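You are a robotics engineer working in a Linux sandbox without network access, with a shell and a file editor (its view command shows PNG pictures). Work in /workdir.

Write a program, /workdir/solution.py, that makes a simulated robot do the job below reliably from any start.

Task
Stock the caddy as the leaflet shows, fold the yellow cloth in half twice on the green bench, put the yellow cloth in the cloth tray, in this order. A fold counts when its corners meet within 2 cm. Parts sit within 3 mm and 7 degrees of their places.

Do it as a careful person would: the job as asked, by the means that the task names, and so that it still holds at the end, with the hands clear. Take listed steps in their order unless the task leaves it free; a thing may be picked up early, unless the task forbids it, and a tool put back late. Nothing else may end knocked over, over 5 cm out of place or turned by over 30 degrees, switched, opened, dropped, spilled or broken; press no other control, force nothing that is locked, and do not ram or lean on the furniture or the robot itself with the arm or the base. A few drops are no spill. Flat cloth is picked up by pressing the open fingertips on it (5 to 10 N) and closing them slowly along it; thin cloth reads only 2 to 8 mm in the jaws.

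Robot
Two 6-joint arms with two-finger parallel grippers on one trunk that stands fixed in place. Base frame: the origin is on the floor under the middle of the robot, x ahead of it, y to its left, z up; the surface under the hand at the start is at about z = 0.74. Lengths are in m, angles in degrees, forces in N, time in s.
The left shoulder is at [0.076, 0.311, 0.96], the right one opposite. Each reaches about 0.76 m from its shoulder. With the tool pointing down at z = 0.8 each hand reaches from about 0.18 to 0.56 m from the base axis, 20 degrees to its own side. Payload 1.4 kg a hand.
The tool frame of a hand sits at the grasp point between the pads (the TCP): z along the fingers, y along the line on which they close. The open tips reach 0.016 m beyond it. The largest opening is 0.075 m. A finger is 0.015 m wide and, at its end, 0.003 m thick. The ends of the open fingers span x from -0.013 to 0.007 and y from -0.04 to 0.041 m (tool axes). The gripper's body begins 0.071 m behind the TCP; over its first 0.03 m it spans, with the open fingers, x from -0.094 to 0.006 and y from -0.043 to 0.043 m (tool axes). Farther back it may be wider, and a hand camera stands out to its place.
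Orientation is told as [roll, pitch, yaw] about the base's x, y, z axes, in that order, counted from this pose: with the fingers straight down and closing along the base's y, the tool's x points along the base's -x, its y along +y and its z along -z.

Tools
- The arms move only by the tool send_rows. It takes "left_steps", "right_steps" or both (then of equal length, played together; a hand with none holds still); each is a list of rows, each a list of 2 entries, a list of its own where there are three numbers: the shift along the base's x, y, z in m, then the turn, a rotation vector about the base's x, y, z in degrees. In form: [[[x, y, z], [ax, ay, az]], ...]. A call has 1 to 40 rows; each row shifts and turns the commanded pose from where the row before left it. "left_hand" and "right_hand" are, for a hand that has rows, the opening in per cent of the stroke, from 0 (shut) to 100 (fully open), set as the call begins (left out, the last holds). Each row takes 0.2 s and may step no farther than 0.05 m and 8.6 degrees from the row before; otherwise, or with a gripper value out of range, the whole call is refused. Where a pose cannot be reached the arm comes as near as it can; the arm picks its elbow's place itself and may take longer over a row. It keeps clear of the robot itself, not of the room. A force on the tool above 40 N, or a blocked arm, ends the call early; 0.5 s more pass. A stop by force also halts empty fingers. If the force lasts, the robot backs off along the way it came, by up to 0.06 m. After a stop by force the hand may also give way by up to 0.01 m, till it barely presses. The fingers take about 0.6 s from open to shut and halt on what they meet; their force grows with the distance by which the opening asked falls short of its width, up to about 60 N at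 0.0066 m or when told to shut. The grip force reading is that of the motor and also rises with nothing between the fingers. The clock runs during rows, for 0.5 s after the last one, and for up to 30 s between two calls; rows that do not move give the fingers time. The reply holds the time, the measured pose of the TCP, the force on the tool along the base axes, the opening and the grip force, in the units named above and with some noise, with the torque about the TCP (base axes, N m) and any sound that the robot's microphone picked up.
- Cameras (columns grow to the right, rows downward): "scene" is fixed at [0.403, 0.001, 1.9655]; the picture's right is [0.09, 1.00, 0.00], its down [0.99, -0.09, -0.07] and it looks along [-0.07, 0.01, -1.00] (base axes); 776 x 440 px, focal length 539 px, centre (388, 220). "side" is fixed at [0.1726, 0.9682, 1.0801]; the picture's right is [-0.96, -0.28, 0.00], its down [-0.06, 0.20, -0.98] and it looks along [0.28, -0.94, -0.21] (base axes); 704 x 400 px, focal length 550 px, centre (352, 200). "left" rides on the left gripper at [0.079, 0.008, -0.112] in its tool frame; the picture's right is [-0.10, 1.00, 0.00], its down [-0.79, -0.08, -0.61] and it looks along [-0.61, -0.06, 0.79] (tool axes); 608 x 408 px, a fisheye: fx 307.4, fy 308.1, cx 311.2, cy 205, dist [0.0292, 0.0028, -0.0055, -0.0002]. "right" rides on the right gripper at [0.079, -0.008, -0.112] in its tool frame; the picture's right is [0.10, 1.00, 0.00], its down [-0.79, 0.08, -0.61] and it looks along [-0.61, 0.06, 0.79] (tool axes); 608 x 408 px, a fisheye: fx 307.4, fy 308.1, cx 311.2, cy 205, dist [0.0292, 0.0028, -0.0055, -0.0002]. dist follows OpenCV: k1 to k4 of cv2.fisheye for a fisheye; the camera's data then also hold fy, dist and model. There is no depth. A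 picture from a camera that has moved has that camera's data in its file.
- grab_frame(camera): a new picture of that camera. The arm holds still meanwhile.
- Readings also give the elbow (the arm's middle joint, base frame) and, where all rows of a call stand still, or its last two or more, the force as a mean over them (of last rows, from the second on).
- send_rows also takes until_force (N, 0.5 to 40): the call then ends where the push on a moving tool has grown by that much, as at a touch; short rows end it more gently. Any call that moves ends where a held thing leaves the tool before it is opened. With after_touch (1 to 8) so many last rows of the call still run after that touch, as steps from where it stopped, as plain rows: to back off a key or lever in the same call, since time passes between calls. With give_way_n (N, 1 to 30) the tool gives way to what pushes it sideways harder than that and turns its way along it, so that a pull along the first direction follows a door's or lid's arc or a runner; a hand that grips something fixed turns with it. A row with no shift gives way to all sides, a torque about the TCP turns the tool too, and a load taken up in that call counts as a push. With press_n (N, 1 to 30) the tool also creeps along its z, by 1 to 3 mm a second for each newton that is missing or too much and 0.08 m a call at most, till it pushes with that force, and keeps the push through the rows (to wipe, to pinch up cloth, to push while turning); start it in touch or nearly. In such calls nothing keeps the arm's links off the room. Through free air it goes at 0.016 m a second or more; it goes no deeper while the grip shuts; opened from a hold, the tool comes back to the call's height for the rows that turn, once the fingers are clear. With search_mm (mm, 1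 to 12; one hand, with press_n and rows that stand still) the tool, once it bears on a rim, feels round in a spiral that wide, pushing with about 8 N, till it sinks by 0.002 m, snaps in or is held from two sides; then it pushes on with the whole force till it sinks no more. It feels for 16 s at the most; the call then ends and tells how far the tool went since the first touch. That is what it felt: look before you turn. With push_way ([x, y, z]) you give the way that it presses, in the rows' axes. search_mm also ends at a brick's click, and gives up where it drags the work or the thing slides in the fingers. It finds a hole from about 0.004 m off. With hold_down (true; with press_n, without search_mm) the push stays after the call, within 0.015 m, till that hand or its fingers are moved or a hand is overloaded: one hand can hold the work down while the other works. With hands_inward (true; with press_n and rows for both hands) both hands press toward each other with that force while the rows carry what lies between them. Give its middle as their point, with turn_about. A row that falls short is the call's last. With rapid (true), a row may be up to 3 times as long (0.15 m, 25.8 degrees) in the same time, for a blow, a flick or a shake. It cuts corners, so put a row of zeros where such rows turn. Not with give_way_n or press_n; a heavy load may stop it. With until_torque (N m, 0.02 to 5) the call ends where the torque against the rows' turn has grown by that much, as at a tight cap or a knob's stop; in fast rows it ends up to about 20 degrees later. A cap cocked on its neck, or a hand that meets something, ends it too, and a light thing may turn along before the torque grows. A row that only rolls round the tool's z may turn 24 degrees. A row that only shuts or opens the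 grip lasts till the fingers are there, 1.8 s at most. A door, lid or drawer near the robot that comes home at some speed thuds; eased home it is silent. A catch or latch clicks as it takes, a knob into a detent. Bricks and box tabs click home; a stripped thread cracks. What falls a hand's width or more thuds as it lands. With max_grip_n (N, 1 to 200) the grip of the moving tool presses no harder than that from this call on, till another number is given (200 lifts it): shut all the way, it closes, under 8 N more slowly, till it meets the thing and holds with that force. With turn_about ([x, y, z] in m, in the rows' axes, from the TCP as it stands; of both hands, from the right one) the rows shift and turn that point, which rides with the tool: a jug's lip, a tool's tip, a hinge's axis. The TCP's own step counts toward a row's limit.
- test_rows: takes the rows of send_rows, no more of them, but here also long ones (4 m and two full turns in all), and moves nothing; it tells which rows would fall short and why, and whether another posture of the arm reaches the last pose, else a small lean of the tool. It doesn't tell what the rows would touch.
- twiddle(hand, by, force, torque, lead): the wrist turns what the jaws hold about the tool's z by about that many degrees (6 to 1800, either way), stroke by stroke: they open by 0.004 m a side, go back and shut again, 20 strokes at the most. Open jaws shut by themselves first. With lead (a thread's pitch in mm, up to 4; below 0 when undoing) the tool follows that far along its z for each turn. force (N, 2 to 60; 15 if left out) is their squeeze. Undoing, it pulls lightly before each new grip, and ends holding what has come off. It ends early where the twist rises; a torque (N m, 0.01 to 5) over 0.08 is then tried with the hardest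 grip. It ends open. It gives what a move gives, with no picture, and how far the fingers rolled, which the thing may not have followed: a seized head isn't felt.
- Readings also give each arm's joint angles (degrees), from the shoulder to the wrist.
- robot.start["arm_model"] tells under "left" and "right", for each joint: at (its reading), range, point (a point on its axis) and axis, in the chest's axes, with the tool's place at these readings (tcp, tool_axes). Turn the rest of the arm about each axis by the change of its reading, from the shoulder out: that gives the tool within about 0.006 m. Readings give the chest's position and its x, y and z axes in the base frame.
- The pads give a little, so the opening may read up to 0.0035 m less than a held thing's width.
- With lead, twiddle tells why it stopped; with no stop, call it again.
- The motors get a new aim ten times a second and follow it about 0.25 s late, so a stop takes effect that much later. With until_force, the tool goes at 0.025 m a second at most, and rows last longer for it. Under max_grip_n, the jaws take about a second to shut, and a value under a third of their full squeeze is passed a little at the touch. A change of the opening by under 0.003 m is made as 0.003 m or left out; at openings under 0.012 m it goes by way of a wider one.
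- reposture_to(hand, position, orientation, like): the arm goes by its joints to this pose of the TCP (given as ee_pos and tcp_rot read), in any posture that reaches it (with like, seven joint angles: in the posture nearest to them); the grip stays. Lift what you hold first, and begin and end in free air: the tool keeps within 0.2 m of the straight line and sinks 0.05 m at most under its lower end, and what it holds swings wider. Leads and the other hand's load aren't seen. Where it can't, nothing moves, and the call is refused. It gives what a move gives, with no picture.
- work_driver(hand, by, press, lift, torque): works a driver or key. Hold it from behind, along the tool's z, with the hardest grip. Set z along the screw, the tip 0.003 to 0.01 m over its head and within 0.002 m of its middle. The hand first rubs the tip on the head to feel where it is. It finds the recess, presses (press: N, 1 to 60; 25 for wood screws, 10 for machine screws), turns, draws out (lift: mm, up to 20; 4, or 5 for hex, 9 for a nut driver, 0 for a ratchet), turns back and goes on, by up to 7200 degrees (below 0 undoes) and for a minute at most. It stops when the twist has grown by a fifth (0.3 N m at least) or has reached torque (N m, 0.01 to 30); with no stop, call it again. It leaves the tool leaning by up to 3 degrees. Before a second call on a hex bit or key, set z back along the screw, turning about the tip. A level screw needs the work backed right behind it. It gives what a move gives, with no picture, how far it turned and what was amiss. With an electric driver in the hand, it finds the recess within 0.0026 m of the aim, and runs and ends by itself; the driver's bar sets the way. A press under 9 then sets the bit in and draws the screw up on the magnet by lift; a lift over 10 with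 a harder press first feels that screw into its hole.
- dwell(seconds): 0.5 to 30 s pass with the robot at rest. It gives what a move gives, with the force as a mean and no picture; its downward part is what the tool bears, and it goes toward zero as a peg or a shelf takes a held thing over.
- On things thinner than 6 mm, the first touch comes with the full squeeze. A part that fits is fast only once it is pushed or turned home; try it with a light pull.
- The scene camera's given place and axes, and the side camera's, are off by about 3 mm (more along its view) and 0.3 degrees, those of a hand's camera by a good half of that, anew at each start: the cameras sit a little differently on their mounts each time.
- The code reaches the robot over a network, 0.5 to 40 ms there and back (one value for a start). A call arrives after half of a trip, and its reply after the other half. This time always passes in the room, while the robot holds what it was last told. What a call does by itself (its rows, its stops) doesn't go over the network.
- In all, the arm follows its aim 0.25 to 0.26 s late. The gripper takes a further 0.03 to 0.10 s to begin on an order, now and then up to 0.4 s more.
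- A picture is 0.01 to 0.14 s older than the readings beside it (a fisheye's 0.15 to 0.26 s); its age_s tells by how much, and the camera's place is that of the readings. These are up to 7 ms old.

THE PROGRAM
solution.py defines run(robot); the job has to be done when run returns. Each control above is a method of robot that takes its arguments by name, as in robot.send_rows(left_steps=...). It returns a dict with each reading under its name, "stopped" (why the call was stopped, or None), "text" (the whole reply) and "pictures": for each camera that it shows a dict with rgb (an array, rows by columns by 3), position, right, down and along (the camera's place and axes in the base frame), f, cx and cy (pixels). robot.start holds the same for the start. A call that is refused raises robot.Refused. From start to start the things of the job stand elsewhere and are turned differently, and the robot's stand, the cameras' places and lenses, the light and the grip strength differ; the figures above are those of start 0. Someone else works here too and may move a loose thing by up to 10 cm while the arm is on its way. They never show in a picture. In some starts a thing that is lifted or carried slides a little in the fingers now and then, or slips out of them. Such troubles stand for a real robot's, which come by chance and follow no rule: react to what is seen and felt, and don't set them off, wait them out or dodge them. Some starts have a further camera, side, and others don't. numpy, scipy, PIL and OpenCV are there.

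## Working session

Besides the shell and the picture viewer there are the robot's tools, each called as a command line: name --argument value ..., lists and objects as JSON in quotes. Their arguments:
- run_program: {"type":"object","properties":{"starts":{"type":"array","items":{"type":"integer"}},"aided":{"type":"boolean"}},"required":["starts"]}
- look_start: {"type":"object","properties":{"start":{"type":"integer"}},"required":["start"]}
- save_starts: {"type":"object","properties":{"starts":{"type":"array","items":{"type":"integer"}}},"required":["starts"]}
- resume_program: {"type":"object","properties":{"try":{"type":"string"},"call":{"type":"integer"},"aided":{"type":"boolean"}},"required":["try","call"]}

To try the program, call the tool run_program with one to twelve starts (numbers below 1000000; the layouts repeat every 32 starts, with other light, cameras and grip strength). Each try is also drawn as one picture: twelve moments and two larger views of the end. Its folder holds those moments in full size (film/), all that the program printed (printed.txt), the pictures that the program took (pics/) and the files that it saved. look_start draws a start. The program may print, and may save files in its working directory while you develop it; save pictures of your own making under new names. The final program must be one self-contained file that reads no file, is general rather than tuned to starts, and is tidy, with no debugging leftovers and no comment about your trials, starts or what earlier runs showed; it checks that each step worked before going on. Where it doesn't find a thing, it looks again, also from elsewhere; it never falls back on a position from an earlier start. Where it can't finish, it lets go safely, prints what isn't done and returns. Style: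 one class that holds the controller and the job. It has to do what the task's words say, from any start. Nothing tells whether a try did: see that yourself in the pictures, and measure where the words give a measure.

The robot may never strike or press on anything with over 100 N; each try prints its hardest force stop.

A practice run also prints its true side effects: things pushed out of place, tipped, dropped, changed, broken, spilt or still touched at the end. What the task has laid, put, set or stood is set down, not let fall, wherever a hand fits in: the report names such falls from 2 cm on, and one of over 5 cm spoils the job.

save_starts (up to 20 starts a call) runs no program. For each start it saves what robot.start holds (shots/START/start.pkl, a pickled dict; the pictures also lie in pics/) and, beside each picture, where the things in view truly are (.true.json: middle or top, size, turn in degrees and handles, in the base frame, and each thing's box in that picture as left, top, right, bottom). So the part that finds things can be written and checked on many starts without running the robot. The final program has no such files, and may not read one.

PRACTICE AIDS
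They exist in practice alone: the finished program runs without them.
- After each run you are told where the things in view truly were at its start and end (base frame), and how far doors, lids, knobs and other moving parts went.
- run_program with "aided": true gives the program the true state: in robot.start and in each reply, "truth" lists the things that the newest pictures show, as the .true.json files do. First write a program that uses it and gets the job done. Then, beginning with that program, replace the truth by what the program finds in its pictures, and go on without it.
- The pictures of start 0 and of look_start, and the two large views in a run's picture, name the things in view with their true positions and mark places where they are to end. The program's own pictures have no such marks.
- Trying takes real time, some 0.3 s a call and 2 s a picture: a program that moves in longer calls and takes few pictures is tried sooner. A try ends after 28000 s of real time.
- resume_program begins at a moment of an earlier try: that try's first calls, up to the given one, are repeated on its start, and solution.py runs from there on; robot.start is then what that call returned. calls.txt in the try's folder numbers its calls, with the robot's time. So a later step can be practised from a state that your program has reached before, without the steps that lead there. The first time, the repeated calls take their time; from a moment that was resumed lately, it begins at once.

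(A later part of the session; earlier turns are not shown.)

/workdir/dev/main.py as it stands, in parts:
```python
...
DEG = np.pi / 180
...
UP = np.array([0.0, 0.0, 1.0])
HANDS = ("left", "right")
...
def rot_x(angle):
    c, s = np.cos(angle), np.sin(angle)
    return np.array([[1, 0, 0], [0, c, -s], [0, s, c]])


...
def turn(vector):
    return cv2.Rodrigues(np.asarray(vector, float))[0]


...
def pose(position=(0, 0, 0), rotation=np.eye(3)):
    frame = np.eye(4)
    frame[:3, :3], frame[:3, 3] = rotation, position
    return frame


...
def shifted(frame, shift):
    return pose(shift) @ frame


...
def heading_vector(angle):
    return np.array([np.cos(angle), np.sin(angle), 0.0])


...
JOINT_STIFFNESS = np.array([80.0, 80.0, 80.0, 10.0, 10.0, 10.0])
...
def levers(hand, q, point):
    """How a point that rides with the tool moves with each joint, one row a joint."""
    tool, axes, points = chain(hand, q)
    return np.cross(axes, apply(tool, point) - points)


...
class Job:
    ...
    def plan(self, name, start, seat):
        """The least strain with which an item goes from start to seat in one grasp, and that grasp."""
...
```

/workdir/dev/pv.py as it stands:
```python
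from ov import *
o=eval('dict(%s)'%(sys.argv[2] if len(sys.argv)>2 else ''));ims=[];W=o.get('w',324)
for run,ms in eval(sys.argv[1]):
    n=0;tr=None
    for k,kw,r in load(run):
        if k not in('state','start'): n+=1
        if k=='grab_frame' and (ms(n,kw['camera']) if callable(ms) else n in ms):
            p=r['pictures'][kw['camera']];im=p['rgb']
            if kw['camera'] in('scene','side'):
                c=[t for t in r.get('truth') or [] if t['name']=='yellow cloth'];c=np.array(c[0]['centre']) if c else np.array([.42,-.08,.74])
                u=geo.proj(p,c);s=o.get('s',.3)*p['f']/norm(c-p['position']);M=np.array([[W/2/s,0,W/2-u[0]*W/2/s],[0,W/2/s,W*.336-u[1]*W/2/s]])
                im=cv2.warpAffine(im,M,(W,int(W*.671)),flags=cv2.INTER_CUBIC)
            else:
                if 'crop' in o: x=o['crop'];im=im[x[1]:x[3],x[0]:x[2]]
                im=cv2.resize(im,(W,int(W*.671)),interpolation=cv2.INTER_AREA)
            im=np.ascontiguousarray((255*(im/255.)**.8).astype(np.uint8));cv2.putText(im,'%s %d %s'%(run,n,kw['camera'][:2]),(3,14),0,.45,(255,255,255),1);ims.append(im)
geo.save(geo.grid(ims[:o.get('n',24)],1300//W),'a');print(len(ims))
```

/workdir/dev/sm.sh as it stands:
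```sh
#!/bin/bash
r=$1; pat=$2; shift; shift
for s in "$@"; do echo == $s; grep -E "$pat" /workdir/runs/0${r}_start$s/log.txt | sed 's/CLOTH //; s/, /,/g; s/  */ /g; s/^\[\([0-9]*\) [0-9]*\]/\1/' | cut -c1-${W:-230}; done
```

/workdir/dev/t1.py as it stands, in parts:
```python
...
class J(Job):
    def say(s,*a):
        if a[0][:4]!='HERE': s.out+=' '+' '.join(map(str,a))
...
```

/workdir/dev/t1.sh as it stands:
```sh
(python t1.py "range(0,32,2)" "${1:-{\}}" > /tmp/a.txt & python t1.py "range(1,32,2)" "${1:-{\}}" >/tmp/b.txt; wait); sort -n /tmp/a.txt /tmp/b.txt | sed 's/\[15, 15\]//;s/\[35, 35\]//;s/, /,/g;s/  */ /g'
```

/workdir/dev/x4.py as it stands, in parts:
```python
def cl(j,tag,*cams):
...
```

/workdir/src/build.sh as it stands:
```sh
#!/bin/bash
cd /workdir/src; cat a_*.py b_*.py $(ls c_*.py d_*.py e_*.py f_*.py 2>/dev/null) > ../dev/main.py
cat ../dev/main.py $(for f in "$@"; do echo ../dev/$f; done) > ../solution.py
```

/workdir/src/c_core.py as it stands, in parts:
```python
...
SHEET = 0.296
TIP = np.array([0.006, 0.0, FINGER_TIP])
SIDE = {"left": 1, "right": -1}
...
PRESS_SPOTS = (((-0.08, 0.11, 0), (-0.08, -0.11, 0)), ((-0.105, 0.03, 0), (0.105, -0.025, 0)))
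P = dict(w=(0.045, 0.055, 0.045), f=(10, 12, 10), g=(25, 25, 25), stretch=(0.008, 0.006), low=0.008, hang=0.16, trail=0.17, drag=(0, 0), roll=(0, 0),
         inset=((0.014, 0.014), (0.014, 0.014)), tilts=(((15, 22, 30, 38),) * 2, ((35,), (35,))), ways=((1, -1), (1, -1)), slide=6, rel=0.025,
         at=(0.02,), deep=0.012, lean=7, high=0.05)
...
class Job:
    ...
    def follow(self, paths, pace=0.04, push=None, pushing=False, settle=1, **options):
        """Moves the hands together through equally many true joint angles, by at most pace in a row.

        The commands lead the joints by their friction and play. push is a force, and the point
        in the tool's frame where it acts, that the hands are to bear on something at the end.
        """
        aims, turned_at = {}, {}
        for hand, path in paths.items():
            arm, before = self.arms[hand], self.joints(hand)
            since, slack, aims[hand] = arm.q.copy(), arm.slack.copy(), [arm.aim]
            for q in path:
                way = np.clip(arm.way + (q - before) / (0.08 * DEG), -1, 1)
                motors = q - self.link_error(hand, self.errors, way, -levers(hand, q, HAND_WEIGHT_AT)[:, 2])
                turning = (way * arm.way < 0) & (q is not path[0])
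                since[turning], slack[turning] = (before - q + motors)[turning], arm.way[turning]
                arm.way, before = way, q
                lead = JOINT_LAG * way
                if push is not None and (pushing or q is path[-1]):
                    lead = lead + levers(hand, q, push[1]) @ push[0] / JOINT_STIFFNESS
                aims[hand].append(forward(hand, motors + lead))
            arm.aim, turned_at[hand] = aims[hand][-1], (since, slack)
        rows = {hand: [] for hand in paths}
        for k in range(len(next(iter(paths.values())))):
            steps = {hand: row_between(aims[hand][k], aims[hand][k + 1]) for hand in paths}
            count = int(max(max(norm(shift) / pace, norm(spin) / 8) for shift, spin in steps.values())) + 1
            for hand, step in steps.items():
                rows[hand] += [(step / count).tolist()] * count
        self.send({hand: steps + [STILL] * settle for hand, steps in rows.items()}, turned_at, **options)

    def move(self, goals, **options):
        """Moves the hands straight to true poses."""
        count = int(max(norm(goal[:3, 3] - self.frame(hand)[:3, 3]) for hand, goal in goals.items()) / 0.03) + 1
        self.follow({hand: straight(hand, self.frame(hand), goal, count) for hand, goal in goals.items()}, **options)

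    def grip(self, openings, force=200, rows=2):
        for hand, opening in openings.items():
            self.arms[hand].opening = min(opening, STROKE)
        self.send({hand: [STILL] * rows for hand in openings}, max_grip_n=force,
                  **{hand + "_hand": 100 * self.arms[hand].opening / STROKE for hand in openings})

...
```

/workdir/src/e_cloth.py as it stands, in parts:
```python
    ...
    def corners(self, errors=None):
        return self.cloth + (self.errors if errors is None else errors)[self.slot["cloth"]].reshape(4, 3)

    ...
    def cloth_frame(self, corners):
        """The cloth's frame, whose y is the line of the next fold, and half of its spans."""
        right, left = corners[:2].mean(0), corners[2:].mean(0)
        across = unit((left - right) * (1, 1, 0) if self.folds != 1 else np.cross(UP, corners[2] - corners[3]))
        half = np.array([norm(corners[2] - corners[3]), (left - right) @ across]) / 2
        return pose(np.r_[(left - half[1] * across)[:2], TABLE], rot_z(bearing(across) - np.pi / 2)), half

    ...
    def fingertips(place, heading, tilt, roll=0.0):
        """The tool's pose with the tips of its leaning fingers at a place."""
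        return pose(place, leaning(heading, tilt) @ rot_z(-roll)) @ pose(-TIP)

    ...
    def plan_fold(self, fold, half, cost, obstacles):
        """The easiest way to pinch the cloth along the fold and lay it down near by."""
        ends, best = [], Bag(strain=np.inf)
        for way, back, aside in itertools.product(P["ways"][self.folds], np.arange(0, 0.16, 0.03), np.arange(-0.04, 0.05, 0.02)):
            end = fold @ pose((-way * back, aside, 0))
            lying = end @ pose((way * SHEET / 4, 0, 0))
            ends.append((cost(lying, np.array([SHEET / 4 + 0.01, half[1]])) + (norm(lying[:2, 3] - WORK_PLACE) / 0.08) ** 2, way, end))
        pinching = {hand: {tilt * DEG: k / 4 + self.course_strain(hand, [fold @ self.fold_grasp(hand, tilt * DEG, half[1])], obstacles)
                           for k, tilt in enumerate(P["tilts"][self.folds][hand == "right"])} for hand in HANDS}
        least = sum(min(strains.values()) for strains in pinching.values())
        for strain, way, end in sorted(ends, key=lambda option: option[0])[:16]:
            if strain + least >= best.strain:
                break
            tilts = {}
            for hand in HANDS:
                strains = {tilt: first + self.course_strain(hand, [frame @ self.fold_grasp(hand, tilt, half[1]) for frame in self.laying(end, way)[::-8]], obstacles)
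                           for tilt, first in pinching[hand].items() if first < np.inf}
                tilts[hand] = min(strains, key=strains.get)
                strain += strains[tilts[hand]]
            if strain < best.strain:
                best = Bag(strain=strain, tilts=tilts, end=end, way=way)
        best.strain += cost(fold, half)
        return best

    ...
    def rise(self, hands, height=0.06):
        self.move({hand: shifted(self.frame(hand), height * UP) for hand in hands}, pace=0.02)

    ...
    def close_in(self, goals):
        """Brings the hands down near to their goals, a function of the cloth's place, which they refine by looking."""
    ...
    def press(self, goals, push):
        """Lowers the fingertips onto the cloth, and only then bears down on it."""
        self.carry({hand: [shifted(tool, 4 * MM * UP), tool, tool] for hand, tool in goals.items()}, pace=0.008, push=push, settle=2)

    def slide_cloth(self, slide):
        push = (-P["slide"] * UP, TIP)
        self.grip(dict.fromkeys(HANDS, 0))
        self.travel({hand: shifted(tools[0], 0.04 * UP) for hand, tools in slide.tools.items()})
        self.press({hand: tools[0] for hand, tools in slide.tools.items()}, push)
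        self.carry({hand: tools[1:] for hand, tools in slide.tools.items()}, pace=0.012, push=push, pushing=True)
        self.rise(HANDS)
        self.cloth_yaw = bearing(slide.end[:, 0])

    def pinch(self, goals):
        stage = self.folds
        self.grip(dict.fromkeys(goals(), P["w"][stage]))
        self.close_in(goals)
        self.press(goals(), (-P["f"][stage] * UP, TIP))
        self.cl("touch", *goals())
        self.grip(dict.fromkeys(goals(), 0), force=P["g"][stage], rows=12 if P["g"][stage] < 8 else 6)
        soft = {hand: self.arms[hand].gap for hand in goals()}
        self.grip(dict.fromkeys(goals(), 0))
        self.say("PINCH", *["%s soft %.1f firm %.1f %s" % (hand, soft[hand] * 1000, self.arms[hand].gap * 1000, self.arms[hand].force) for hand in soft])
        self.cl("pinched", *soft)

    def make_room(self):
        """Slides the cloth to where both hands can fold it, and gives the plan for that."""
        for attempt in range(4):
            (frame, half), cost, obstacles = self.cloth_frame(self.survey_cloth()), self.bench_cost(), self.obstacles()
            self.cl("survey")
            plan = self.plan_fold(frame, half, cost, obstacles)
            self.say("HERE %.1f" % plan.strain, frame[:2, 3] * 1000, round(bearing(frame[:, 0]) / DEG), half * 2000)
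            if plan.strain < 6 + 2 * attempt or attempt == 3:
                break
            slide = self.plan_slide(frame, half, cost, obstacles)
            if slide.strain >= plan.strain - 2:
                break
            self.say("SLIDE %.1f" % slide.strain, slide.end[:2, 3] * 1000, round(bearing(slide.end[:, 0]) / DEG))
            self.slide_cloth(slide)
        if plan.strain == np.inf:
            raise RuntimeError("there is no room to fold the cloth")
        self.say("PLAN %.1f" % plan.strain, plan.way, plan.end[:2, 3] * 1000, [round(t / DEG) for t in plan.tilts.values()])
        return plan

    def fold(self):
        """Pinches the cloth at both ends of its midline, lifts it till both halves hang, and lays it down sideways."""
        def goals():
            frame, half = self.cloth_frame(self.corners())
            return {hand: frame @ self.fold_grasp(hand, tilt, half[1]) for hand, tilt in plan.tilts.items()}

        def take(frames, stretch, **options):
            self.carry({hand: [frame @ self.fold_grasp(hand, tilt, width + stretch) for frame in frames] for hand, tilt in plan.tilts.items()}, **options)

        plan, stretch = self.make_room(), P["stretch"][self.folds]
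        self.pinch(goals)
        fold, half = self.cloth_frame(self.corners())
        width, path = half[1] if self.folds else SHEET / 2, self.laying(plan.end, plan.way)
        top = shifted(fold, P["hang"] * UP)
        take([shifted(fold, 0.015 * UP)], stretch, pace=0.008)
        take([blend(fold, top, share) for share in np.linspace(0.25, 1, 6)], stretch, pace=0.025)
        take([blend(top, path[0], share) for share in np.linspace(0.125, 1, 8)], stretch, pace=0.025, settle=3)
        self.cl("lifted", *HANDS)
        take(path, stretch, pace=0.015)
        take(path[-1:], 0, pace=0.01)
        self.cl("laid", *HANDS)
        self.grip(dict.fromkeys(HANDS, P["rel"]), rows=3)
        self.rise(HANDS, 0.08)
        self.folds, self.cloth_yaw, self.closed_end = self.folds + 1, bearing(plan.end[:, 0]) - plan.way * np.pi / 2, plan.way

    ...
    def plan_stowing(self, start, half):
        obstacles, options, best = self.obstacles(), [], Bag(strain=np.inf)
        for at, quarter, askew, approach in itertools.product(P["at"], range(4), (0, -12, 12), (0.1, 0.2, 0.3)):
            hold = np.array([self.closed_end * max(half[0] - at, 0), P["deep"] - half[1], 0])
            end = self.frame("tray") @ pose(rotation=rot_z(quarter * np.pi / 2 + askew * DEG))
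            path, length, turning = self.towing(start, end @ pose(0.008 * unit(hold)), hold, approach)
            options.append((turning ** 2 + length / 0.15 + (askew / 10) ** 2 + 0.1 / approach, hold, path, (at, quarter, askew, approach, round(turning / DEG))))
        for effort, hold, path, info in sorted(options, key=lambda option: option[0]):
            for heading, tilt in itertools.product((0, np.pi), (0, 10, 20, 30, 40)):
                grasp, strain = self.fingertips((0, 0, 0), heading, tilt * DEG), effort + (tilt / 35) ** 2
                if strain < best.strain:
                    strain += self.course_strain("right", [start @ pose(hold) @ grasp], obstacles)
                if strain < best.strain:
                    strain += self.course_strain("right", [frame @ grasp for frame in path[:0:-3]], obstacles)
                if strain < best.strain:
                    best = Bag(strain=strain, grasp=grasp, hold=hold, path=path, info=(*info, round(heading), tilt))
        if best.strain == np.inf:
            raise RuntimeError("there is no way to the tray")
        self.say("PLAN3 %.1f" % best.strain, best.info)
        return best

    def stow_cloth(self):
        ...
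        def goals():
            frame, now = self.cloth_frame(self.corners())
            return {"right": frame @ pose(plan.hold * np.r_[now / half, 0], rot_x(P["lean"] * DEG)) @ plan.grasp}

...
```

View /workdir/v/a.png

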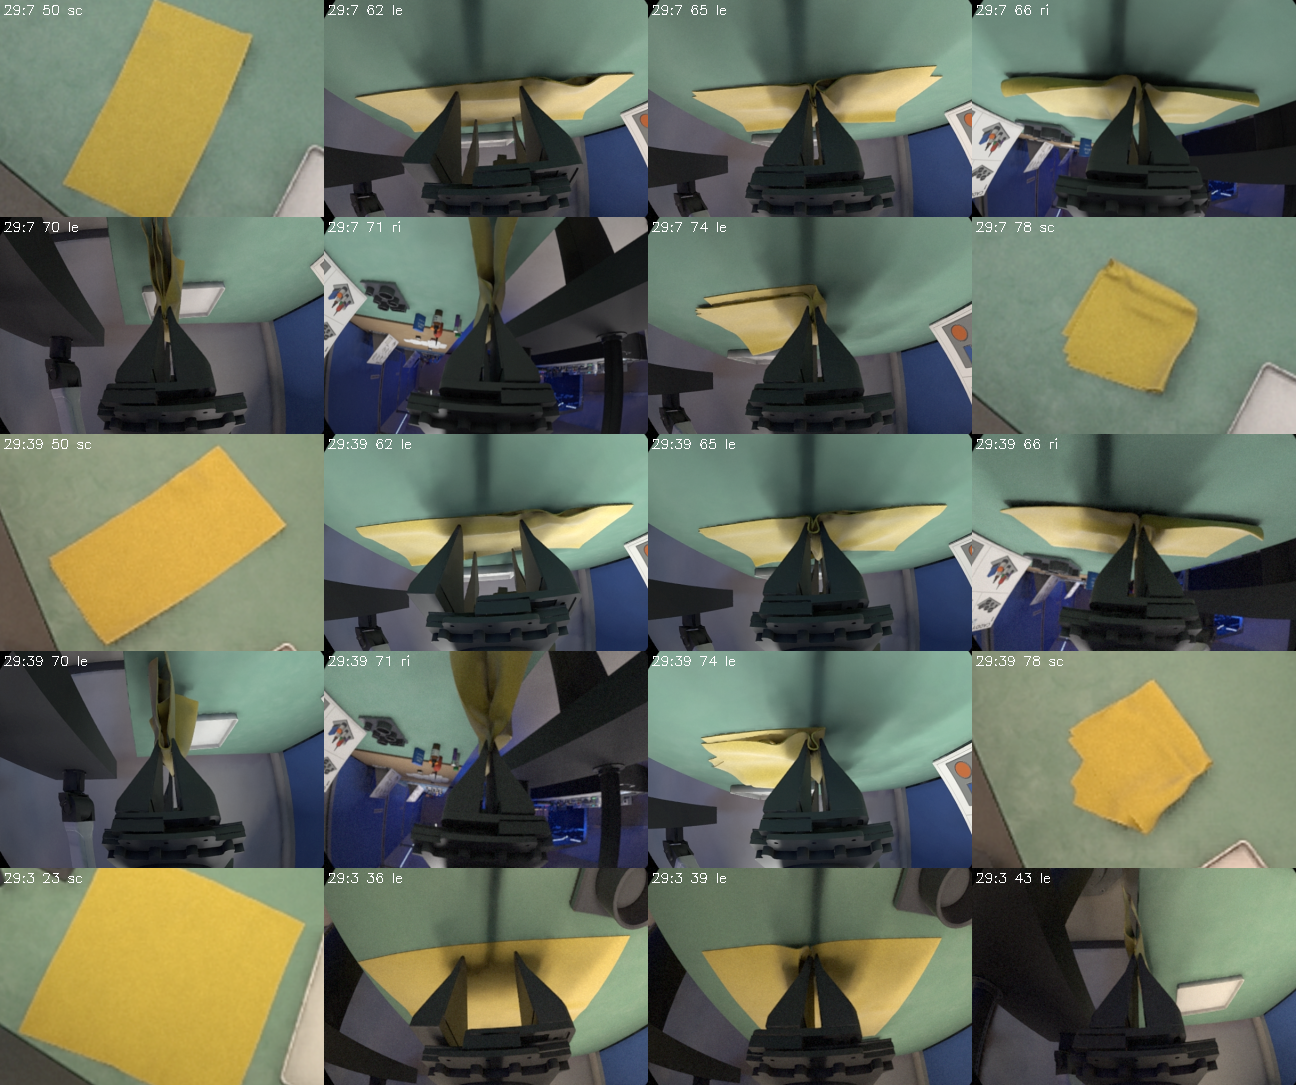

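```bash
cd /workdir/dev; W=200 ./sm.sh 29 "SIGHT|CLOTH (surv|touch|lifted)" 19 29 7| awk '/^==/{n=0;print;next} /lifted/{n++; if(n==1) print} n==1&&!/lifted/' | sed -E 's/([0-9])\.[0-9]*/\1/g' | cut -c1-170; python pv.py "[('29:19',[58,62,63,65,66,68,69,71])]" "w=432,s=.22"
```

```text
== 19
43 lifted [[309,135,763],[300,-163,769],[308,-158,770],[312,133,760]] top 0
51 SIGHT scene 8 [ 496 -169] [501 131] [350 135] [ 344 -169]
51 survey [[360,135,743],[353,-164,742],[361,-161,741],[366,135,741]] top 0
58 SIGHT scene 8 [ 340 -108] [640 -86] [629 64] [330 44]
58 survey [[635,65,743],[340,46,743],[341,38,741],[634,61,741]] top 0
62 SIGHT left 8 [ 341 -108] [639 -87] [629 63] [331 43]
63 SIGHT right 8 [ 342 -104] [637 -84] [629 63] [331 44]
65 SIGHT left 8 [ 342 -105] [637 -85 ] [629 63] [331 44]
66 SIGHT right 8 [ 343 -103] [636 -83] [629 63] [331 44]
68 SIGHT left 6 [ 343 -103] [636 -83] [629 63] [331 44]
69 SIGHT right 6 [ 344 -100] [635 -82] [629 63] [331 44]
71 touch [[638,66,743],[343,46,743],[344,38,741],[638,61,741]] l [482,39,739] roll 0 d [158,-138,-137,158] r [490,-81,743] roll -0 d [-157,139,139,-156] top 0
== 29
49 lifted [[244,84,760],[232,-213,768],[245,-209,768],[255,84,764]] top 0
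57 SIGHT scene 8 [ 434 -210] [438 86] [287 93] [ 284 -210 ]
57 survey [[295,91,743],[293,-208,742],[296,-204,741],[305,94,741]] top 0
64 SIGHT scene 8 [ 277 -172] [ 572 -138 ] [563 10] [264 -21]
64 survey [[567,11,743],[272,-21,743],[274,-24,741],[571,2,741]] top 0
71 SIGHT scene 8 [ 272 -161] [ 565 -144] [566 3] [266 -10]
71 survey [[571,3,743],[274,-11,743],[276,-14,741],[573,-5,741]] top 0
78 SIGHT scene 8 [ 269 -160 ] [ 564 -148] [566 0] [266 -8]
78 survey [[571,0,743],[274,-8,743],[276,-11,741],[573,-8,741]] top 0
82 SIGHT left 8 [ 271 -156] [ 562 -150] [566 0] [265 -9]
83 SIGHT right 8 [ 272 -157] [ 561 -147] [566 0] [266 -9]
85 SIGHT left 8 [ 273 -156] [ 561 -148] [565 0] [265 -9]
86 SIGHT right 8 [ 274 -156] [ 560 -145 ] [565 -0 ] [265 -9]
88 SIGHT left 6 [ 274 -156] [ 559 -145] [565 -0] [265 -9]
89 SIGHT right 5 [ 274 -157] [ 558 -143] [565 -0] [265 -9]
91 touch [[571,-1,743],[278,-6,743],[280,-9,741],[574,-10,741]] l [417,-20,742] roll 0 d [155,-138,-137,157] r [419,-139,741] roll 0 d [-156,137,135,-158] top 0
== 7
36 lifted [[288,118,765],[316,-178,764],[331,-174,765],[297,118,765]] top 0
43 SIGHT scene 8 [ 515 -163] [497 134] [346 126] [ 364 -174]
43 survey [[347,126,743],[365,-173,742],[374,-170,741],[354,127,741]] top 0
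50 SIGHT scene 8 [ 294 -111 ] [584 -36] [544 108] [258 35]
50 survey [[541,109,743],[259,35,743],[261,27,741],[541,104,741]] top 0
53 SIGHT left 8 [ 295 -111] [582 -36] [543 106] [257 34]
54 SIGHT right 8 [ 295 -108] [580 -35] [543 106] [257 34]
56 SIGHT left 8 [ 295 -109] [580 -35] [543 106] [257 34]
57 SIGHT right 8 [ 296 -107] [579 -34] [543 106] [257 34]
59 SIGHT left 7 [ 296 -107] [579 -34] [543 106] [258 34]
60 SIGHT right 7 [ 295 -105] [577 -33] [542 106] [257 33]
62 touch [[543,108,743],[260,36,742],[262,27,741],[543,103,741]] l [402,57,741] roll -0 d [149,-143,-143,148] r [433,-56,742] roll 0 d [-145,147,147,-144] top 0
8
```

View /workdir/v/a.png

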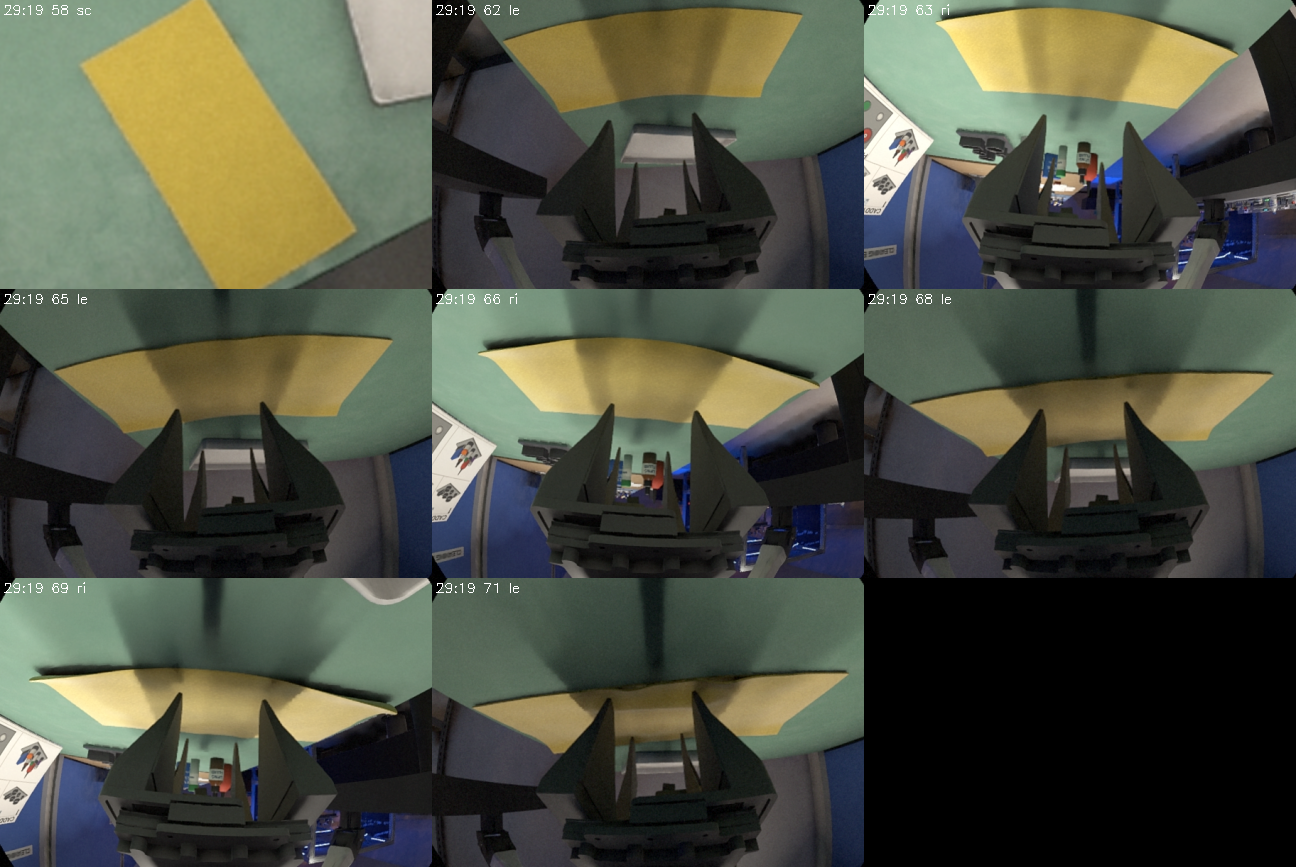

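```bash
cd /workdir/runs; cat ../dev/queue.txt; for r in 014 015 016 017 018 019 020 021 022 023 024 025 026 027; do echo "## $r"; for d in ${r}_start*; do echo "${d#*start}: $(grep -v '^$' $d/printed.txt | cut -c1-90 | tr '\n' ';' | sed 's/, /,/g' | cut -c1-210)"; done | head -12; done 2>/dev/null | cut -c1-200 | tail -75
```

```text
dict.fromkeys(['23:7','23:10','23:3','23:19','23:26','23:51'],[
 dict(sp=dict()),
 dict(stretch=.01,rel=.012,sweep=((.045,-.002,.015),)),
 dict(sweep=(),sp=dict(ang=20)),
])
51: {'p': (0.022,0.022,0.025),'gap': 0.01};FOLD1 [32,-3] [22,9];FOLD2 [[25,-10],[5,9],[-9,-9],[-20,10]] 49;TRAY [[154,-120],[-40,64],[-54,52],[-60,3]] 271;
58: {'apex': 0.12,'f': (5,5,5)};FOLD1 [39,-6] [30,8];FOLD2 [[10,-5],[16,-11],[-16,-16],[-10,31]] 63;TRAY [[14,-3],[20,-8],[-5,-9],[-29,21]] 60;
61: {'p': (0.03,0.03,0.03)};FOLD1 [35,7] [28,20];FOLD2 [[20,4],[4,4],[-10,-16],[-15,8]] 42;TRAY [[17,11],[5,5],[-10,-10],[-13,-6]] 42;
7: {};EXC KeyError('tray');
## 020
10: {'roll': (0,35,0),'sweep': ((0.035,0.012),(0.05,0.012),(0,0.01))};FOLD1 [-13,1] [-2,4];FOLD2 [[4,2],[-6,-4],[-6,-8],[8,10]] 30;TRAY [[21,-45],[17,-49],[-69,131],[32,-38]] 200;
19: {'roll': (0,25,0),'rel': (0.075,0.06,0.05),'sweep': ((0,0.01),(0.03,0.02),(0,0.;FOLD1 [-2,-16] [-16,1];EXC RuntimeError('there is no room to fold the cloth');
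26: {'off': (0,0.075,0.03),'p': (0.04,0.05,0.05)};FOLD1 [-27,-2] [-26,2];FOLD2 [[-10,-3],[-12,-8],[-4,-14],[24,25]] 51;TRAY [[36,-74],[-56,74],[-58,68],[78,-66]] 193;
29: {'roll': (30,45,0),'low': (0.014,0.018,0.012)};FOLD1 [-7,-7] [-13,0];FOLD2 [[-2,-2],[0,-2],[10,0],[-6,4]] 28;TRAY [[10,-54],[-39,-18],[16,116],[14,-44]] 169;
3: {'rel': (0.05,0.05,0.03),'low': (0.012,0.02,0.012),'sweep': ((0.03,0.02),(0.03,0.;FOLD1 [-11,-1] [-3,10];FOLD2 [[0,27],[2,-18],[-7,-30],[6,21]] 70;EXC RuntimeError('there is no way to the tray');
35: {'rel': (0.015,0.02,0.03),'sweep': ((0.06,0.005),(0.06,0.005),(0,0.01))};EXC RuntimeError('the cloth has been moved');
39: {'roll': (0,20,0)};FOLD1 [-10,-10] [-9,7];FOLD2 [[-16,-36],[-6,-57],[0,-65],[21,157]] 223;TRAY [[-19,-94],[10,-108],[56,64],[-47,139]] 254;
42: {'roll': (-10,35,0),'sweep': ((0.04,0.008),(0.07,0.02),(0.03,0.01))};FOLD1 [-16,-1] [-18,0];FOLD2 [[-12,2],[6,-6],[15,-11],[-8,15]] 40;TRAY [[-16,-6],[-7,-6],[35,8],[-11,4]] 53;
51: {'roll': (0,35,0),'p': (0.03,0.035,0.035)};FOLD1 [-8,-15] [-23,6];EXC RuntimeError('there is no room to fold the cloth');
58: {'off': (0,0.045,0.06)};FOLD1 [-12,-8] [-9,0];FOLD2 [[0,1],[-2,-7],[4,-7],[-1,12]] 30;TRAY [[-14,-84],[-11,-88],[21,92],[4,80]] 184;
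61: {'p': (0.025,0.03,0.03)};EXC RuntimeError('the cloth has been moved');
7: {};FOLD1 [-15,-6] [-55,33];FOLD2 [[-10,-46],[-36,-31],[21,-68],[26,144]] 212;TRAY [[0,-68],[-28,-31],[19,-67],[10,165]] 234;
## 021
10: {'p': (0.03,0.035,0.035),'w': (0.038,0.07,0.07),'lean': (3,15,22),'off': (0.004,;EXC RuntimeError('stopped in row 5 (right hand): the held thing left the tool; the command;
19: {'p': (0.02,0.035,0.035),'w': (0.028,0.07,0.07),'lean': (3,25,22),'off': (0.008,;EXC RuntimeError('stopped in row 6 (right hand): the held thing left the tool; the command;
26: {'p': (0.02,0.035,0.035),'w': (0.028,0.07,0.07),'lean': (2,25,25),'off': (0.008,;EXC RuntimeError('stopped in row 5 (right hand): the held thing left the tool; the command;
29: {'p': (0.015,0.035,0.035),'w': (0.023,0.07,0.07),'lean': (3,10,22),'off': (0.008,;EXC RuntimeError('stopped in row 5 (left hand): the held thing left the tool; the commande;
3: {'p': (0.02,0.035,0.035),'w': (0.028,0.07,0.07),'lean': (6,15,25),'off': (0.012,;EXC RuntimeError('stopped in row 5 (left hand): the held thing left the tool; the commande;
35: {'p': (0.025,0.035,0.035),'w': (0.033,0.07,0.07),'lean': (3,20,20),'off': (0.006,;FOLD1 [-11.  -4.   2.] [-9.  2.  6.];EXC RuntimeError('there is no room to fold the cloth');
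39: {'p': (0.025,0.035,0.035),'w': (0.033,0.07,0.07),'lean': (3,25,30),'off': (0.008,;EXC RuntimeError('stopped in row 6 (right hand): the held thing left the tool; the command;
42: {'p': (0.025,0.035,0.035),'w': (0.033,0.07,0.07),'lean': (6,20,20),'off': (0.008,;EXC RuntimeError('stopped in row 5 (right hand): the held thing left the tool; the command;
51: {'p': (0.018,0.035,0.035),'w': (0.026,0.07,0.07),'lean': (3,15,35),'off': (0.008,;EXC RuntimeError('stopped in row 5 (left hand): the held thing left the tool; the commande;
58: {'p': (0.015,0.035,0.035),'w': (0.023,0.07,0.07),'lean': (6,10,30),'off': (0.008,;FOLD1 [-288.  -48.    0.] [-288.  -54.    0.];FOLD2 [[-52,136,0],[-144,-86,0],[148,-64,0],[48,14,2]] 294;TRAY [[-5
61: {'p': (0.03,0.035,0.035),'w': (0.038,0.07,0.07),'lean': (3,15,22),'off': (0.008,;FOLD1 [-16.  -9.  15.] [-1.  2.  4.];FOLD2 [[-14,-9,-1],[8,-33,0],[9,-35,-4],[-2,77,5]] 113;TRAY [[-60,101,0],[52,-
7: {'p': (0.02,0.035,0.035),'w': (0.028,0.07,0.07),'lean': (3,15,25),'off': (0.008,;EXC RuntimeError('stopped in row 5 (right hand): the held thing left the tool; the command;
## 022
10: {'off': (0.065,0.07),'w': (0.045,0.032,0.05),'gap': (0.008,-0.006,0.008),'t': (0.0;FOLD1 [-12.  -9.   2.] [ 0. 18. 15.];FOLD2 [[-9,-43,4],[-11,-42,0],[-15,-51,-2],[36,137,-2]] 195;TRAY [[23,-92,-5
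19: {'off': (0.035,0.07),'w': (0.045,0.04,0.05),'gap': (0.008,-0.007,0.008),'t': (0.00;FOLD1 [  3. -16.   9.] [-11.   8.  25.];FOLD2 [[-13,136,2],[14,-142,10],[18,-146,-6],[-19,151,-6]] 299;TRAY [[10,
26: {'off': (0.035,0.07),'w': (0.04,0.04,0.05),'gap': (0.008,-0.007,0.008),'t': (0.002;EXC RuntimeError('stopped in row 1 (left hand): the held thing left the tool; the commande;
29: {'off': (0.035,0.07),'w': (0.045,0.032,0.05),'gap': (0.008,-0.006,0.008),'t': (0.0;FOLD1 [ -5. -12.  16.] [-13.   9.  14.];FOLD2 [[-3,7,0],[6,3,-3],[6,-27,6],[-8,16,-3]] 46;TRAY [[-9,8,1],[2,6,-2]
3: {'off': (0.065,0.07),'w': (0.045,0.048,0.05),'gap': (0.008,0.008,0.008),'t': (0.00;FOLD1 [ -4. -12.   2.] [10. 13.  7.];FOLD2 [[1,63,0],[-52,4,4],[46,-139,-2],[6,71,-2]] 214;TRAY [[-20,58,12],[-52,
35: {'off': (0.05,0.07),'w': (0.035,0.04,0.05),'gap': (-0.006,-0.007,0.008),'t': (0,0;FOLD1 [-8. -1. 13.] [-1. 16.  3.];FOLD2 [[-4,26,-7],[2,-11,13],[2,-42,4],[0,27,-9]] 70;TRAY [[-7,10,-3],[2,-17,4],
39: {'off': (0.05,0.07),'w': (0.045,0.048,0.05),'gap': (0.008,0.008,0.008),'t': (0.002;FOLD1 [-15. -16.   2.] [-9.  7. 11.];FOLD2 [[-22,53,1],[-50,5,1],[80,-125,-1],[-7,67,-1]] 211;EXC RuntimeError('s
42: {'off': (0.05,0.07),'w': (0.04,0.048,0.05),'gap': (0.008,0.008,0.008),'t': (0.002,;FOLD1 [-1. -5.  3.] [ 1. 12.  2.];EXC RuntimeError('there is no room to fold the cloth');
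51: {'off': (0.05,0.07),'w': (0.035,0.04,0.05),'gap': (-0.006,-0.007,0.008),'t': (0,0;FOLD1 [-5. -9. 12.] [-6.  2.  9.];FOLD2 [[-6,62,-2],[-10,18,10],[31,-160,-4],[-16,79,-4]] 244;TRAY [[-6,62,-2],[-1
58: {'off': (0.008,0.07),'w': (0.045,0.04,0.05),'gap': (0.008,-0.007,0.008),'t': (0.00;EXC RuntimeError('stopped in row 4 (right hand): the held thing left the tool; the command;
61: {'off': (0.008,0.07),'w': (0.045,0.048,0.05),'gap': (0.008,0.008,0.008),'t': (0.00;FOLD1 [ -4. -11.  13.] [-15.  -6.   3.];FOLD2 [[-24,51,2],[-16,32,1],[65,-144,-2],[-25,61,-2]] 224;TRAY [[-24,51,
7: {'off': (0.05,0.07),'w': (0.045,0.04,0.05),'gap': (0.008,-0.007,0.008),'t': (0.002;FOLD1 [-17. -11.   2.] [-2. 22.  4.];FOLD2 [[-16,49,-4],[-24,-3,18],[48,-111,-6],[-8,66,-6]] 186;TRAY [[-17,47,-3]
## 023
10: FOLD1 [-65. -16.   5.] [-44.   9.  12.];
19: FOLD1 [-10. -10.  20.] [1. 4. 6.];
26: FOLD1 [  0. -11.  12.] [-22.  13.  25.];
29: FOLD1 [  5. -12.  12.] [-4.  8. 11.];
3: FOLD1 [-33.  -1.   3.] [ 8. 11.  4.];
35: FOLD1 [-21.  -5.   3.] [ 5. 16.  4.];
39: FOLD1 [ -9. -12.   2.] [ 3. -1. 10.];
42: FOLD1 [ 4. -5.  7.] [3. 5. 6.];
51: FOLD1 [ -4. -15.   2.] [-4. 12.  8.];
58: FOLD1 [  2. -13.  10.] [-2. 17.  5.];
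61: FOLD1 [  2. -13.   9.] [-1. 14.  1.];
7: FOLD1 [-56. -12.  11.] [-48.  10.  15.];
## 024
7: 23:7 {'sp': {}};SW [-55. -13.  13.] [-48.  10.  15.];FOLD1 [  0. -16.  10.] [-52.   5.  16.];
## 025
7: 23:7 {'stretch': 0.01,'rel': 0.012,'sweep': ((0.045,-0.002,0.015),)};FOLD1 [ -9. -14.  10.] [ 0. 14. 12.];
## 026
7: 23:7 {'sweep': (),'sp': {'ang': 20}};SW [-55. -13.  12.] [-48.  10.  15.];FOLD1 [-58.  -8.  17.] [-46.  -1.  10.];
## 027
10: FOLD1 [-22.  -6.  18.] [-61.  10.  12.];FOLD2 [[-15,-14,2],[-32,10,-1],[33,6,-1],[15,-4,-1]] 65;TRAY [[-11,-10,2],[-46,-1,-1],[39,7,-1],[17,3,-1]] 85;
19: FOLD1 [ -24. -193.  -23.] [ -47. -251.   21.];FOLD2 [[20,-88,-5],[17,28,24],[-84,-8,-9],[47,68,-9]] 157;TRAY [[36,-96,-4],[46,4,-4],[-118,4,-8],[36,88,15]] 185;
26: FOLD1 [  7. -16.   0.] [-21.  -9.  20.];FOLD2 [[4,10,-12],[-6,-6,28],[9,-26,-4],[-8,22,-12]] 51;TRAY [[1,-16,-2],[-3,24,-2],[12,-6,6],[-11,-1,-2]] 40;
29: FOLD1 [ 1. -8. 16.] [ 3.  0. 12.];FOLD2 [[-6,-23,101],[-74,0,-154],[15,-1,-43],[65,23,96]] 287;TRAY [[-83,-42,1],[85,162,7],[15,23,-4],[-17,-143,-4]] 322;
3: FOLD1 [-1. -5.  2.] [ 4.  0. 16.];FOLD2 [[-5,42,1],[-14,34,2],[22,-123,-1],[-4,46,-1]] 171;TRAY [[-17,37,0],[-27,30,3],[59,-101,-1],[-14,35,-1]] 158;
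35: FOLD1 [-2. -8.  2.] [ 1.  9. 11.];FOLD2 [[-8,-8,-3],[6,11,-4],[5,5,10],[-4,-9,-4]] 24;TRAY [[-12,2,-1],[3,10,-2],[20,-12,6],[-10,0,-2]] 36;
39: FOLD1 [-21. -18.   2.] [ 3. 17.  5.];FOLD2 [[-20,17,1],[10,-8,-1],[10,-21,0],[0,13,-1]] 48;TRAY [[-28,15,2],[10,-7,0],[26,-27,0],[-10,19,0]] 68;
42: FOLD1 [-48. -12.   6.] [-47.  -6.  18.];FOLD2 [[28,-30,-46],[13,8,217],[-79,-52,-9],[39,73,-161]] 384;EXC RuntimeError('there is no way to the tray');
51: FOLD1 [-10.  -3.  10.] [-8.  5. 16.];FOLD2 [[-4,5,-4],[-10,2,-2],[10,-11,12],[4,5,-6]] 28;TRAY [[-2,4,-3],[-4,4,-2],[4,-16,10],[4,8,-5]] 27;
58: FOLD1 [  4. -15.  16.] [-3.  5. 10.];FOLD2 [[-9,5,0],[17,0,-2],[15,-25,5],[-24,19,-2]] 59;TRAY [[-10,8,0],[8,4,0],[29,-30,0],[-26,20,0]] 74;
61: FOLD1 [ 115. -147.   19.] [-160. -209.    5.];FOLD2 [[67,20,13],[-89,-198,-1],[71,11,-6],[-48,167,-6]] 367;TRAY [[67,20,13],[-89,-198,-1],[71,11,-6],[-48,167,-6]] 367;
7: FOLD1 [-8.  4. 17.] [16. 38. 16.];FOLD2 [[14,32,0],[-42,-60,-6],[10,0,14],[17,28,-8]] 108;TRAY [[7,38,2],[-35,-66,-4],[16,-6,8],[11,34,-6]] 111;
```

```bash
cd /workdir/dev; sed -n '/def fold_grasp\|def corner_grasp\|def grasp/,$p' e_cloth_flip.txt | sed -n '/def pinch/,$p' | head -110
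```

```text
(no output)
```

```bash
cd /workdir/src; python - <<'E'
def rep(a,b):
    global s
    assert s.count(a)==1,(a,s.count(a));s=s.replace(a,b)
s=open('c_core.py').read()
rep('''push is a force, and the point
        in the tool's frame where it acts, that the hands are to bear on something at the end.''','''push gives the force that each
        hand's fingertips are to bear on something at the end or, with pushing, all along.''')
rep('levers(hand, q, push[1]) @ push[0] / JOINT_STIFFNESS','levers(hand, q, TIP) @ push[hand] / JOINT_STIFFNESS')
i=s.index('P = dict(');j=s.index('STILL =')
s=s[:i]+'''P = dict(w=(0.046, 0.046, 0.045), f=(10, 12, 10), g=(25, 25, 25), firm=(200, 200, 200), relief=(None,) * 3, pull=(3.5, 3.5), stretch=(0.008, 0.006),
         low=0.008, hang=0.16, trail=0.17, drag=(0, 0), roll=(45, 45),
         inset=((0.014, 0.014), (0.014, 0.014)), tilts=(((15, 22, 30, 38),) * 2, ((35,), (35,))), ways=((1,), (1,)), slide=6, rel=0.025,
         holds=((45, 0.016, 0.016),), lean=7, high=0.05)
'''+s[j:]
open('c_core.py','w').write(s)
s=open('e_cloth.py').read()
rep('''        push = (-P["slide"] * UP, TIP)
''','''        push = dict.fromkeys(HANDS, -P["slide"] * UP)
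''')
i=s.index('    def pinch(');j=s.index('    def make_room')
s=s[:i]+'''    def pinch(self, goals, width=None):
        stage, hands = self.folds, list(goals())
        self.grip(dict.fromkeys(hands, P["w"][stage]))
        self.close_in(goals)
        tools, push = goals(), dict.fromkeys(hands, -P["f"][stage] * UP)
        self.press(tools, push)
        if width is not None:
            frame, half = self.cloth_frame(self.corners())
            tools = {hand: shifted(tools[hand], SIDE[hand] * max(width - half[1], 0) * frame[:3, 1]) for hand in hands}
            push = {hand: push[hand] + SIDE[hand] * P["pull"][stage] * frame[:3, 1] for hand in hands}
            self.move(tools, push=push, pace=0.006)
        self.cl("touch", *hands)
        if P["relief"][stage]:
            self.grip(dict.fromkeys(hands, P["w"][stage] - P["relief"][stage][0]), force=P["g"][stage], rows=4)
            self.move(tools, push={hand: push[hand] * P["relief"][stage][1] for hand in hands}, pace=0.01)
        self.grip(dict.fromkeys(hands, 0), force=P["g"][stage], rows=12 if P["g"][stage] < 8 else 6)
        soft = {hand: self.arms[hand].gap for hand in hands}
        self.grip(dict.fromkeys(hands, 0), force=P["firm"][stage])
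        self.say("PINCH", *["%s soft %.1f firm %.1f %s" % (hand, soft[hand] * 1000, self.arms[hand].gap * 1000, self.arms[hand].force) for hand in soft])
        self.cl("pinched", *soft)

'''+s[j:]
rep('''        self.pinch(goals)
        fold, half''','''        self.pinch(goals, 0 if self.folds else SHEET / 2)
        fold, half''')
rep('''        self.rise(HANDS, 0.08)
''','''        self.move({hand: self.frame(hand) @ pose(-0.04 * UP) for hand in HANDS}, pace=0.015)
        self.rise(HANDS, 0.05)
''')
rep('''        for at, quarter, askew, approach in itertools.product(P["at"], range(4), (0, -12, 12), (0.1, 0.2, 0.3)):
            hold = np.array([self.closed_end * max(half[0] - at, 0), P["deep"] - half[1], 0])
''','''        for (angle, at, deep), quarter, askew, approach in itertools.product(P["holds"], range(4), (0, -12, 12), (0.1, 0.2, 0.3)):
            hold = np.array([self.closed_end * max(half[0] - at, 0), deep - half[1], 0])
''')
rep('hold, path, (at, quarter','hold, path, self.closed_end * angle * DEG, (angle, quarter')
rep('for effort, hold, path, info in','for effort, hold, path, angle, info in')
rep('self.fingertips((0, 0, 0), heading, tilt * DEG), effort','self.fingertips((0, 0, 0), angle + heading, tilt * DEG), effort')
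rep('hold=hold, path=path,','hold=hold, angle=angle, path=path,')
rep('rot_x(P["lean"] * DEG)) @ plan.grasp}','turn(P["lean"] * DEG * heading_vector(plan.angle))) @ plan.grasp}')
open('e_cloth.py','w').write(s)
E
./build.sh; cd ../dev; ./t1.sh | cut -c1-170 | sed 's/gap \[[^]]*\]//g'
```

```text
0 e185 there is no room to fold the cloth 1s
1 e235 there is no room to fold the cloth 1s
2 e235 there is no room to fold the cloth 1s
3 e285 there is no room to fold the cloth 1s
4 e185 there is no room to fold the cloth 1s
5 e285 there is no room to fold the cloth 1s
6 e235 there is no room to fold the cloth 1s
7 e235 there is no room to fold the cloth 1s
8 e185 there is no room to fold the cloth 1s
9 e235 there is no room to fold the cloth 1s
10 e335 there is no room to fold the cloth 1s
11 e185 there is no room to fold the cloth 1s
12 e235 there is no room to fold the cloth 1s
13 e185 there is no room to fold the cloth 1s
14 e235 there is no room to fold the cloth 1s
15 e235 there is no room to fold the cloth 1s
16 e235 there is no room to fold the cloth 1s
17 e235 there is no room to fold the cloth 1s
18 e235 there is no room to fold the cloth 1s
19 e335 there is no room to fold the cloth 1s
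20 e285 there is no room to fold the cloth 1s
21 e335 there is no room to fold the cloth 1s
22 e235 there is no room to fold the cloth 1s
23 e285 there is no room to fold the cloth 1s
24 e285 there is no room to fold the cloth 1s
25 e185 there is no room to fold the cloth 1s
26 e235 there is no room to fold the cloth 1s
27 e185 there is no room to fold the cloth 1s
28 e235 there is no room to fold the cloth 1s
29 e235 there is no room to fold the cloth 1s
30 e235 there is no room to fold the cloth 1s
31 e185 there is no room to fold the cloth 1s
```

```bash
cd /workdir/src; sed -i 's/for frame in self.laying(end, way)\[::-8\]\], obstacles)/for frame in self.laying(end, way)[::-8]], obstacles, 0.02)/' e_cloth.py; ./build.sh; cd ../dev; ./t1.sh | cut -c1-170 | sed 's/gap \[[^]]*\]//g'
```

```text
0 e185 S 9.2 [440 -40] 0  P 8.8 1 [290 -0] S 6.1 [400 -20] 0  P 4.5 1 [310 0] P3 5.9 (45,3,0,0.3,53,0,0) 6s
1 e235 S 9.0 [440 0] 0  P 8.7 1 [290 0] S 6.2 [440 0] 0  P 4.5 1 [320 0] P3 9.0 (45,3,-12,0.3,83,0,20) 5s
2 e235 S 16.7 [440 60] 0  P 16.5 1 [290 20] [15,22] S 6.9 [440 40] 0  P 4.7 1 [320 0] P3 7.6 (45,2,0,0.1,94,0,0) 5s
3 e285 S 10.9 [440 40] 0  P 10.5 1 [290 0] S 7.9 [480 0] 0  P 4.7 1 [330 0] P3 9.0 (45,3,-12,0.2,90,0,20) 5s
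4 e185 S 9.1 [380 -20] 0  P 8.5 1 [290 0] S 6.1 [420 0] 0  P 4.5 1 [330 0] P3 9.7 (45,3,-12,0.2,95,0,20) 5s
5 e285 there is no room to fold the cloth 2s
6 e235 S 9.6 [440 -60] 0  P 9.0 1 [290 -20] [22,15] S 6.3 [420 -20] 0  P 4.5 1 [330 0] P3 6.6 (45,3,0,0.3,64,0,0) 5s
7 e235 S 9.0 [440 0] 0  P 8.7 1 [290 0] S 6.2 [440 0] 0  P 4.5 1 [320 0] P3 8.0 (45,3,0,0.2,101,0,0) 5s
8 e185 S 9.7 [420 -60] 0  P 9.3 1 [300 -20] [22,15] S 6.2 [400 -40] 0  P 4.5 1 [310 0] P3 8.6 (45,2,0,0.1,90,0,0) 5s
9 e235 P 10.2 1 [310 2] [22,22] S 6.3 [440 -20] 0  P 4.6 1 [320 0] P3 6.9 (45,3,0,0.1,82,0,0) 4s
10 e335 S 34.5 [460 0] 0  P 33.6 1 [340 0] [30,30] there is no room to fold the cloth 4s
11 e185 S 10.6 [380 -20] 0  P 8.5 1 [290 -0] S 6.2 [400 -20] 0  P 4.5 1 [310 0] P3 7.9 (45,3,0,0.2,97,0,0) 6s
12 e235 S 9.2 [440 0] 0  P 8.7 1 [290 -0] S 6.2 [440 0] 0  P 4.5 1 [320 0] P3 6.9 (45,3,0,0.2,84,0,0) 6s
13 e185 S 9.4 [440 -60] 0  P 9.0 1 [290 -20] [22,15] S 6.1 [400 -20] 0  P 4.5 1 [310 0] P3 7.4 (45,3,0,0.3,74,0,0) 6s
14 e235 S 9.4 [420 -60] 0  P 9.1 1 [300 -20] [22,15] S 6.2 [420 -40] 0  P 4.6 1 [330 0] P3 10.1 (45,3,-12,0.3,85,0,30) 6s
15 e235 S 9.4 [440 -60] 0  P 9.0 1 [290 -20] [22,15] S 6.2 [440 0] 0  P 4.4 1 [320 0] P3 10.4 (45,2,0,0.1,104,0,20) 6s
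16 e235 there is no room to fold the cloth 2s
17 e235 there is no room to fold the cloth 2s
18 e235 S 9.0 [440 0] 0  P 8.7 1 [290 0] S 6.2 [440 0] 0  P 4.5 1 [320 0] P3 8.4 (45,3,0,0.2,106,0,0) 5s
19 e335 S 34.2 [460 20] 0  P 33.6 1 [340 0] [30,30] there is no room to fold the cloth 4s
20 e285 S 9.6 [460 -40] 0  P 9.4 1 [310 0] [22,22] S 6.9 [480 0] 0  P 4.7 1 [330 -0] P3 9.0 (45,2,0,0.1,99,0,10) 6s
21 e335 S 34.5 [460 0] 0  P 34.0 1 [340 0] [30,30] there is no room to fold the cloth 4s
22 e235 S 9.7 [420 -60] 0  P 9.3 1 [300 -20] [22,15] S 6.1 [420 -20] 0  P 4.5 1 [330 0] P3 6.8 (45,3,0,0.3,70,0,0) 6s
23 e285 S 14.2 [440 -40] 0  P 13.9 1 [350 -0] [38,38] S 6.3 [480 -20] 0  P 4.7 1 [330 0] P3 7.7 (45,3,0,0.3,77,0,10) 5s
24 e285 S 10.1 [460 0] 0  P 9.5 1 [310 -0] [22,22] S 7.1 [480 -20] 0  P 4.9 1 [330 0] P3 8.1 (45,3,0,0.2,104,0,0) 5s
25 e185 S 10.0 [380 20] 0  P 9.4 1 [290 20] [15,22] S 6.3 [420 0] 0  P 4.6 1 [330 -20] P3 6.6 (45,2,0,0.1,80,0,0) 6s
26 e235 S 20.9 [400 -60] 0  P 20.5 1 [310 -40] [30,15] S 7.3 [400 -40] 0  P 5.3 1 [310 0] P3 8.0 (45,3,0,0.2,93,0,0) 5s
27 e185 S 23.1 [380 -60] 0  P 20.4 1 [290 -20] [22,15] there is no room to fold the cloth 4s
28 e235 there is no room to fold the cloth 2s
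29 e235 S 9.2 [440 -60] 0  P 9.0 1 [290 -20] [22,15] S 6.2 [440 0] 0  P 4.4 1 [320 0] P3 11.5 (45,2,0,0.1,125,0,20) 5s
30 e235 S 9.2 [440 -60] 0  P 9.0 1 [290 -20] [22,15] S 6.2 [440 0] 0  P 4.5 1 [320 0] P3 8.3 (45,3,0,0.3,79,0,30) 5s
31 e185 there is no room to fold the cloth 2s
```

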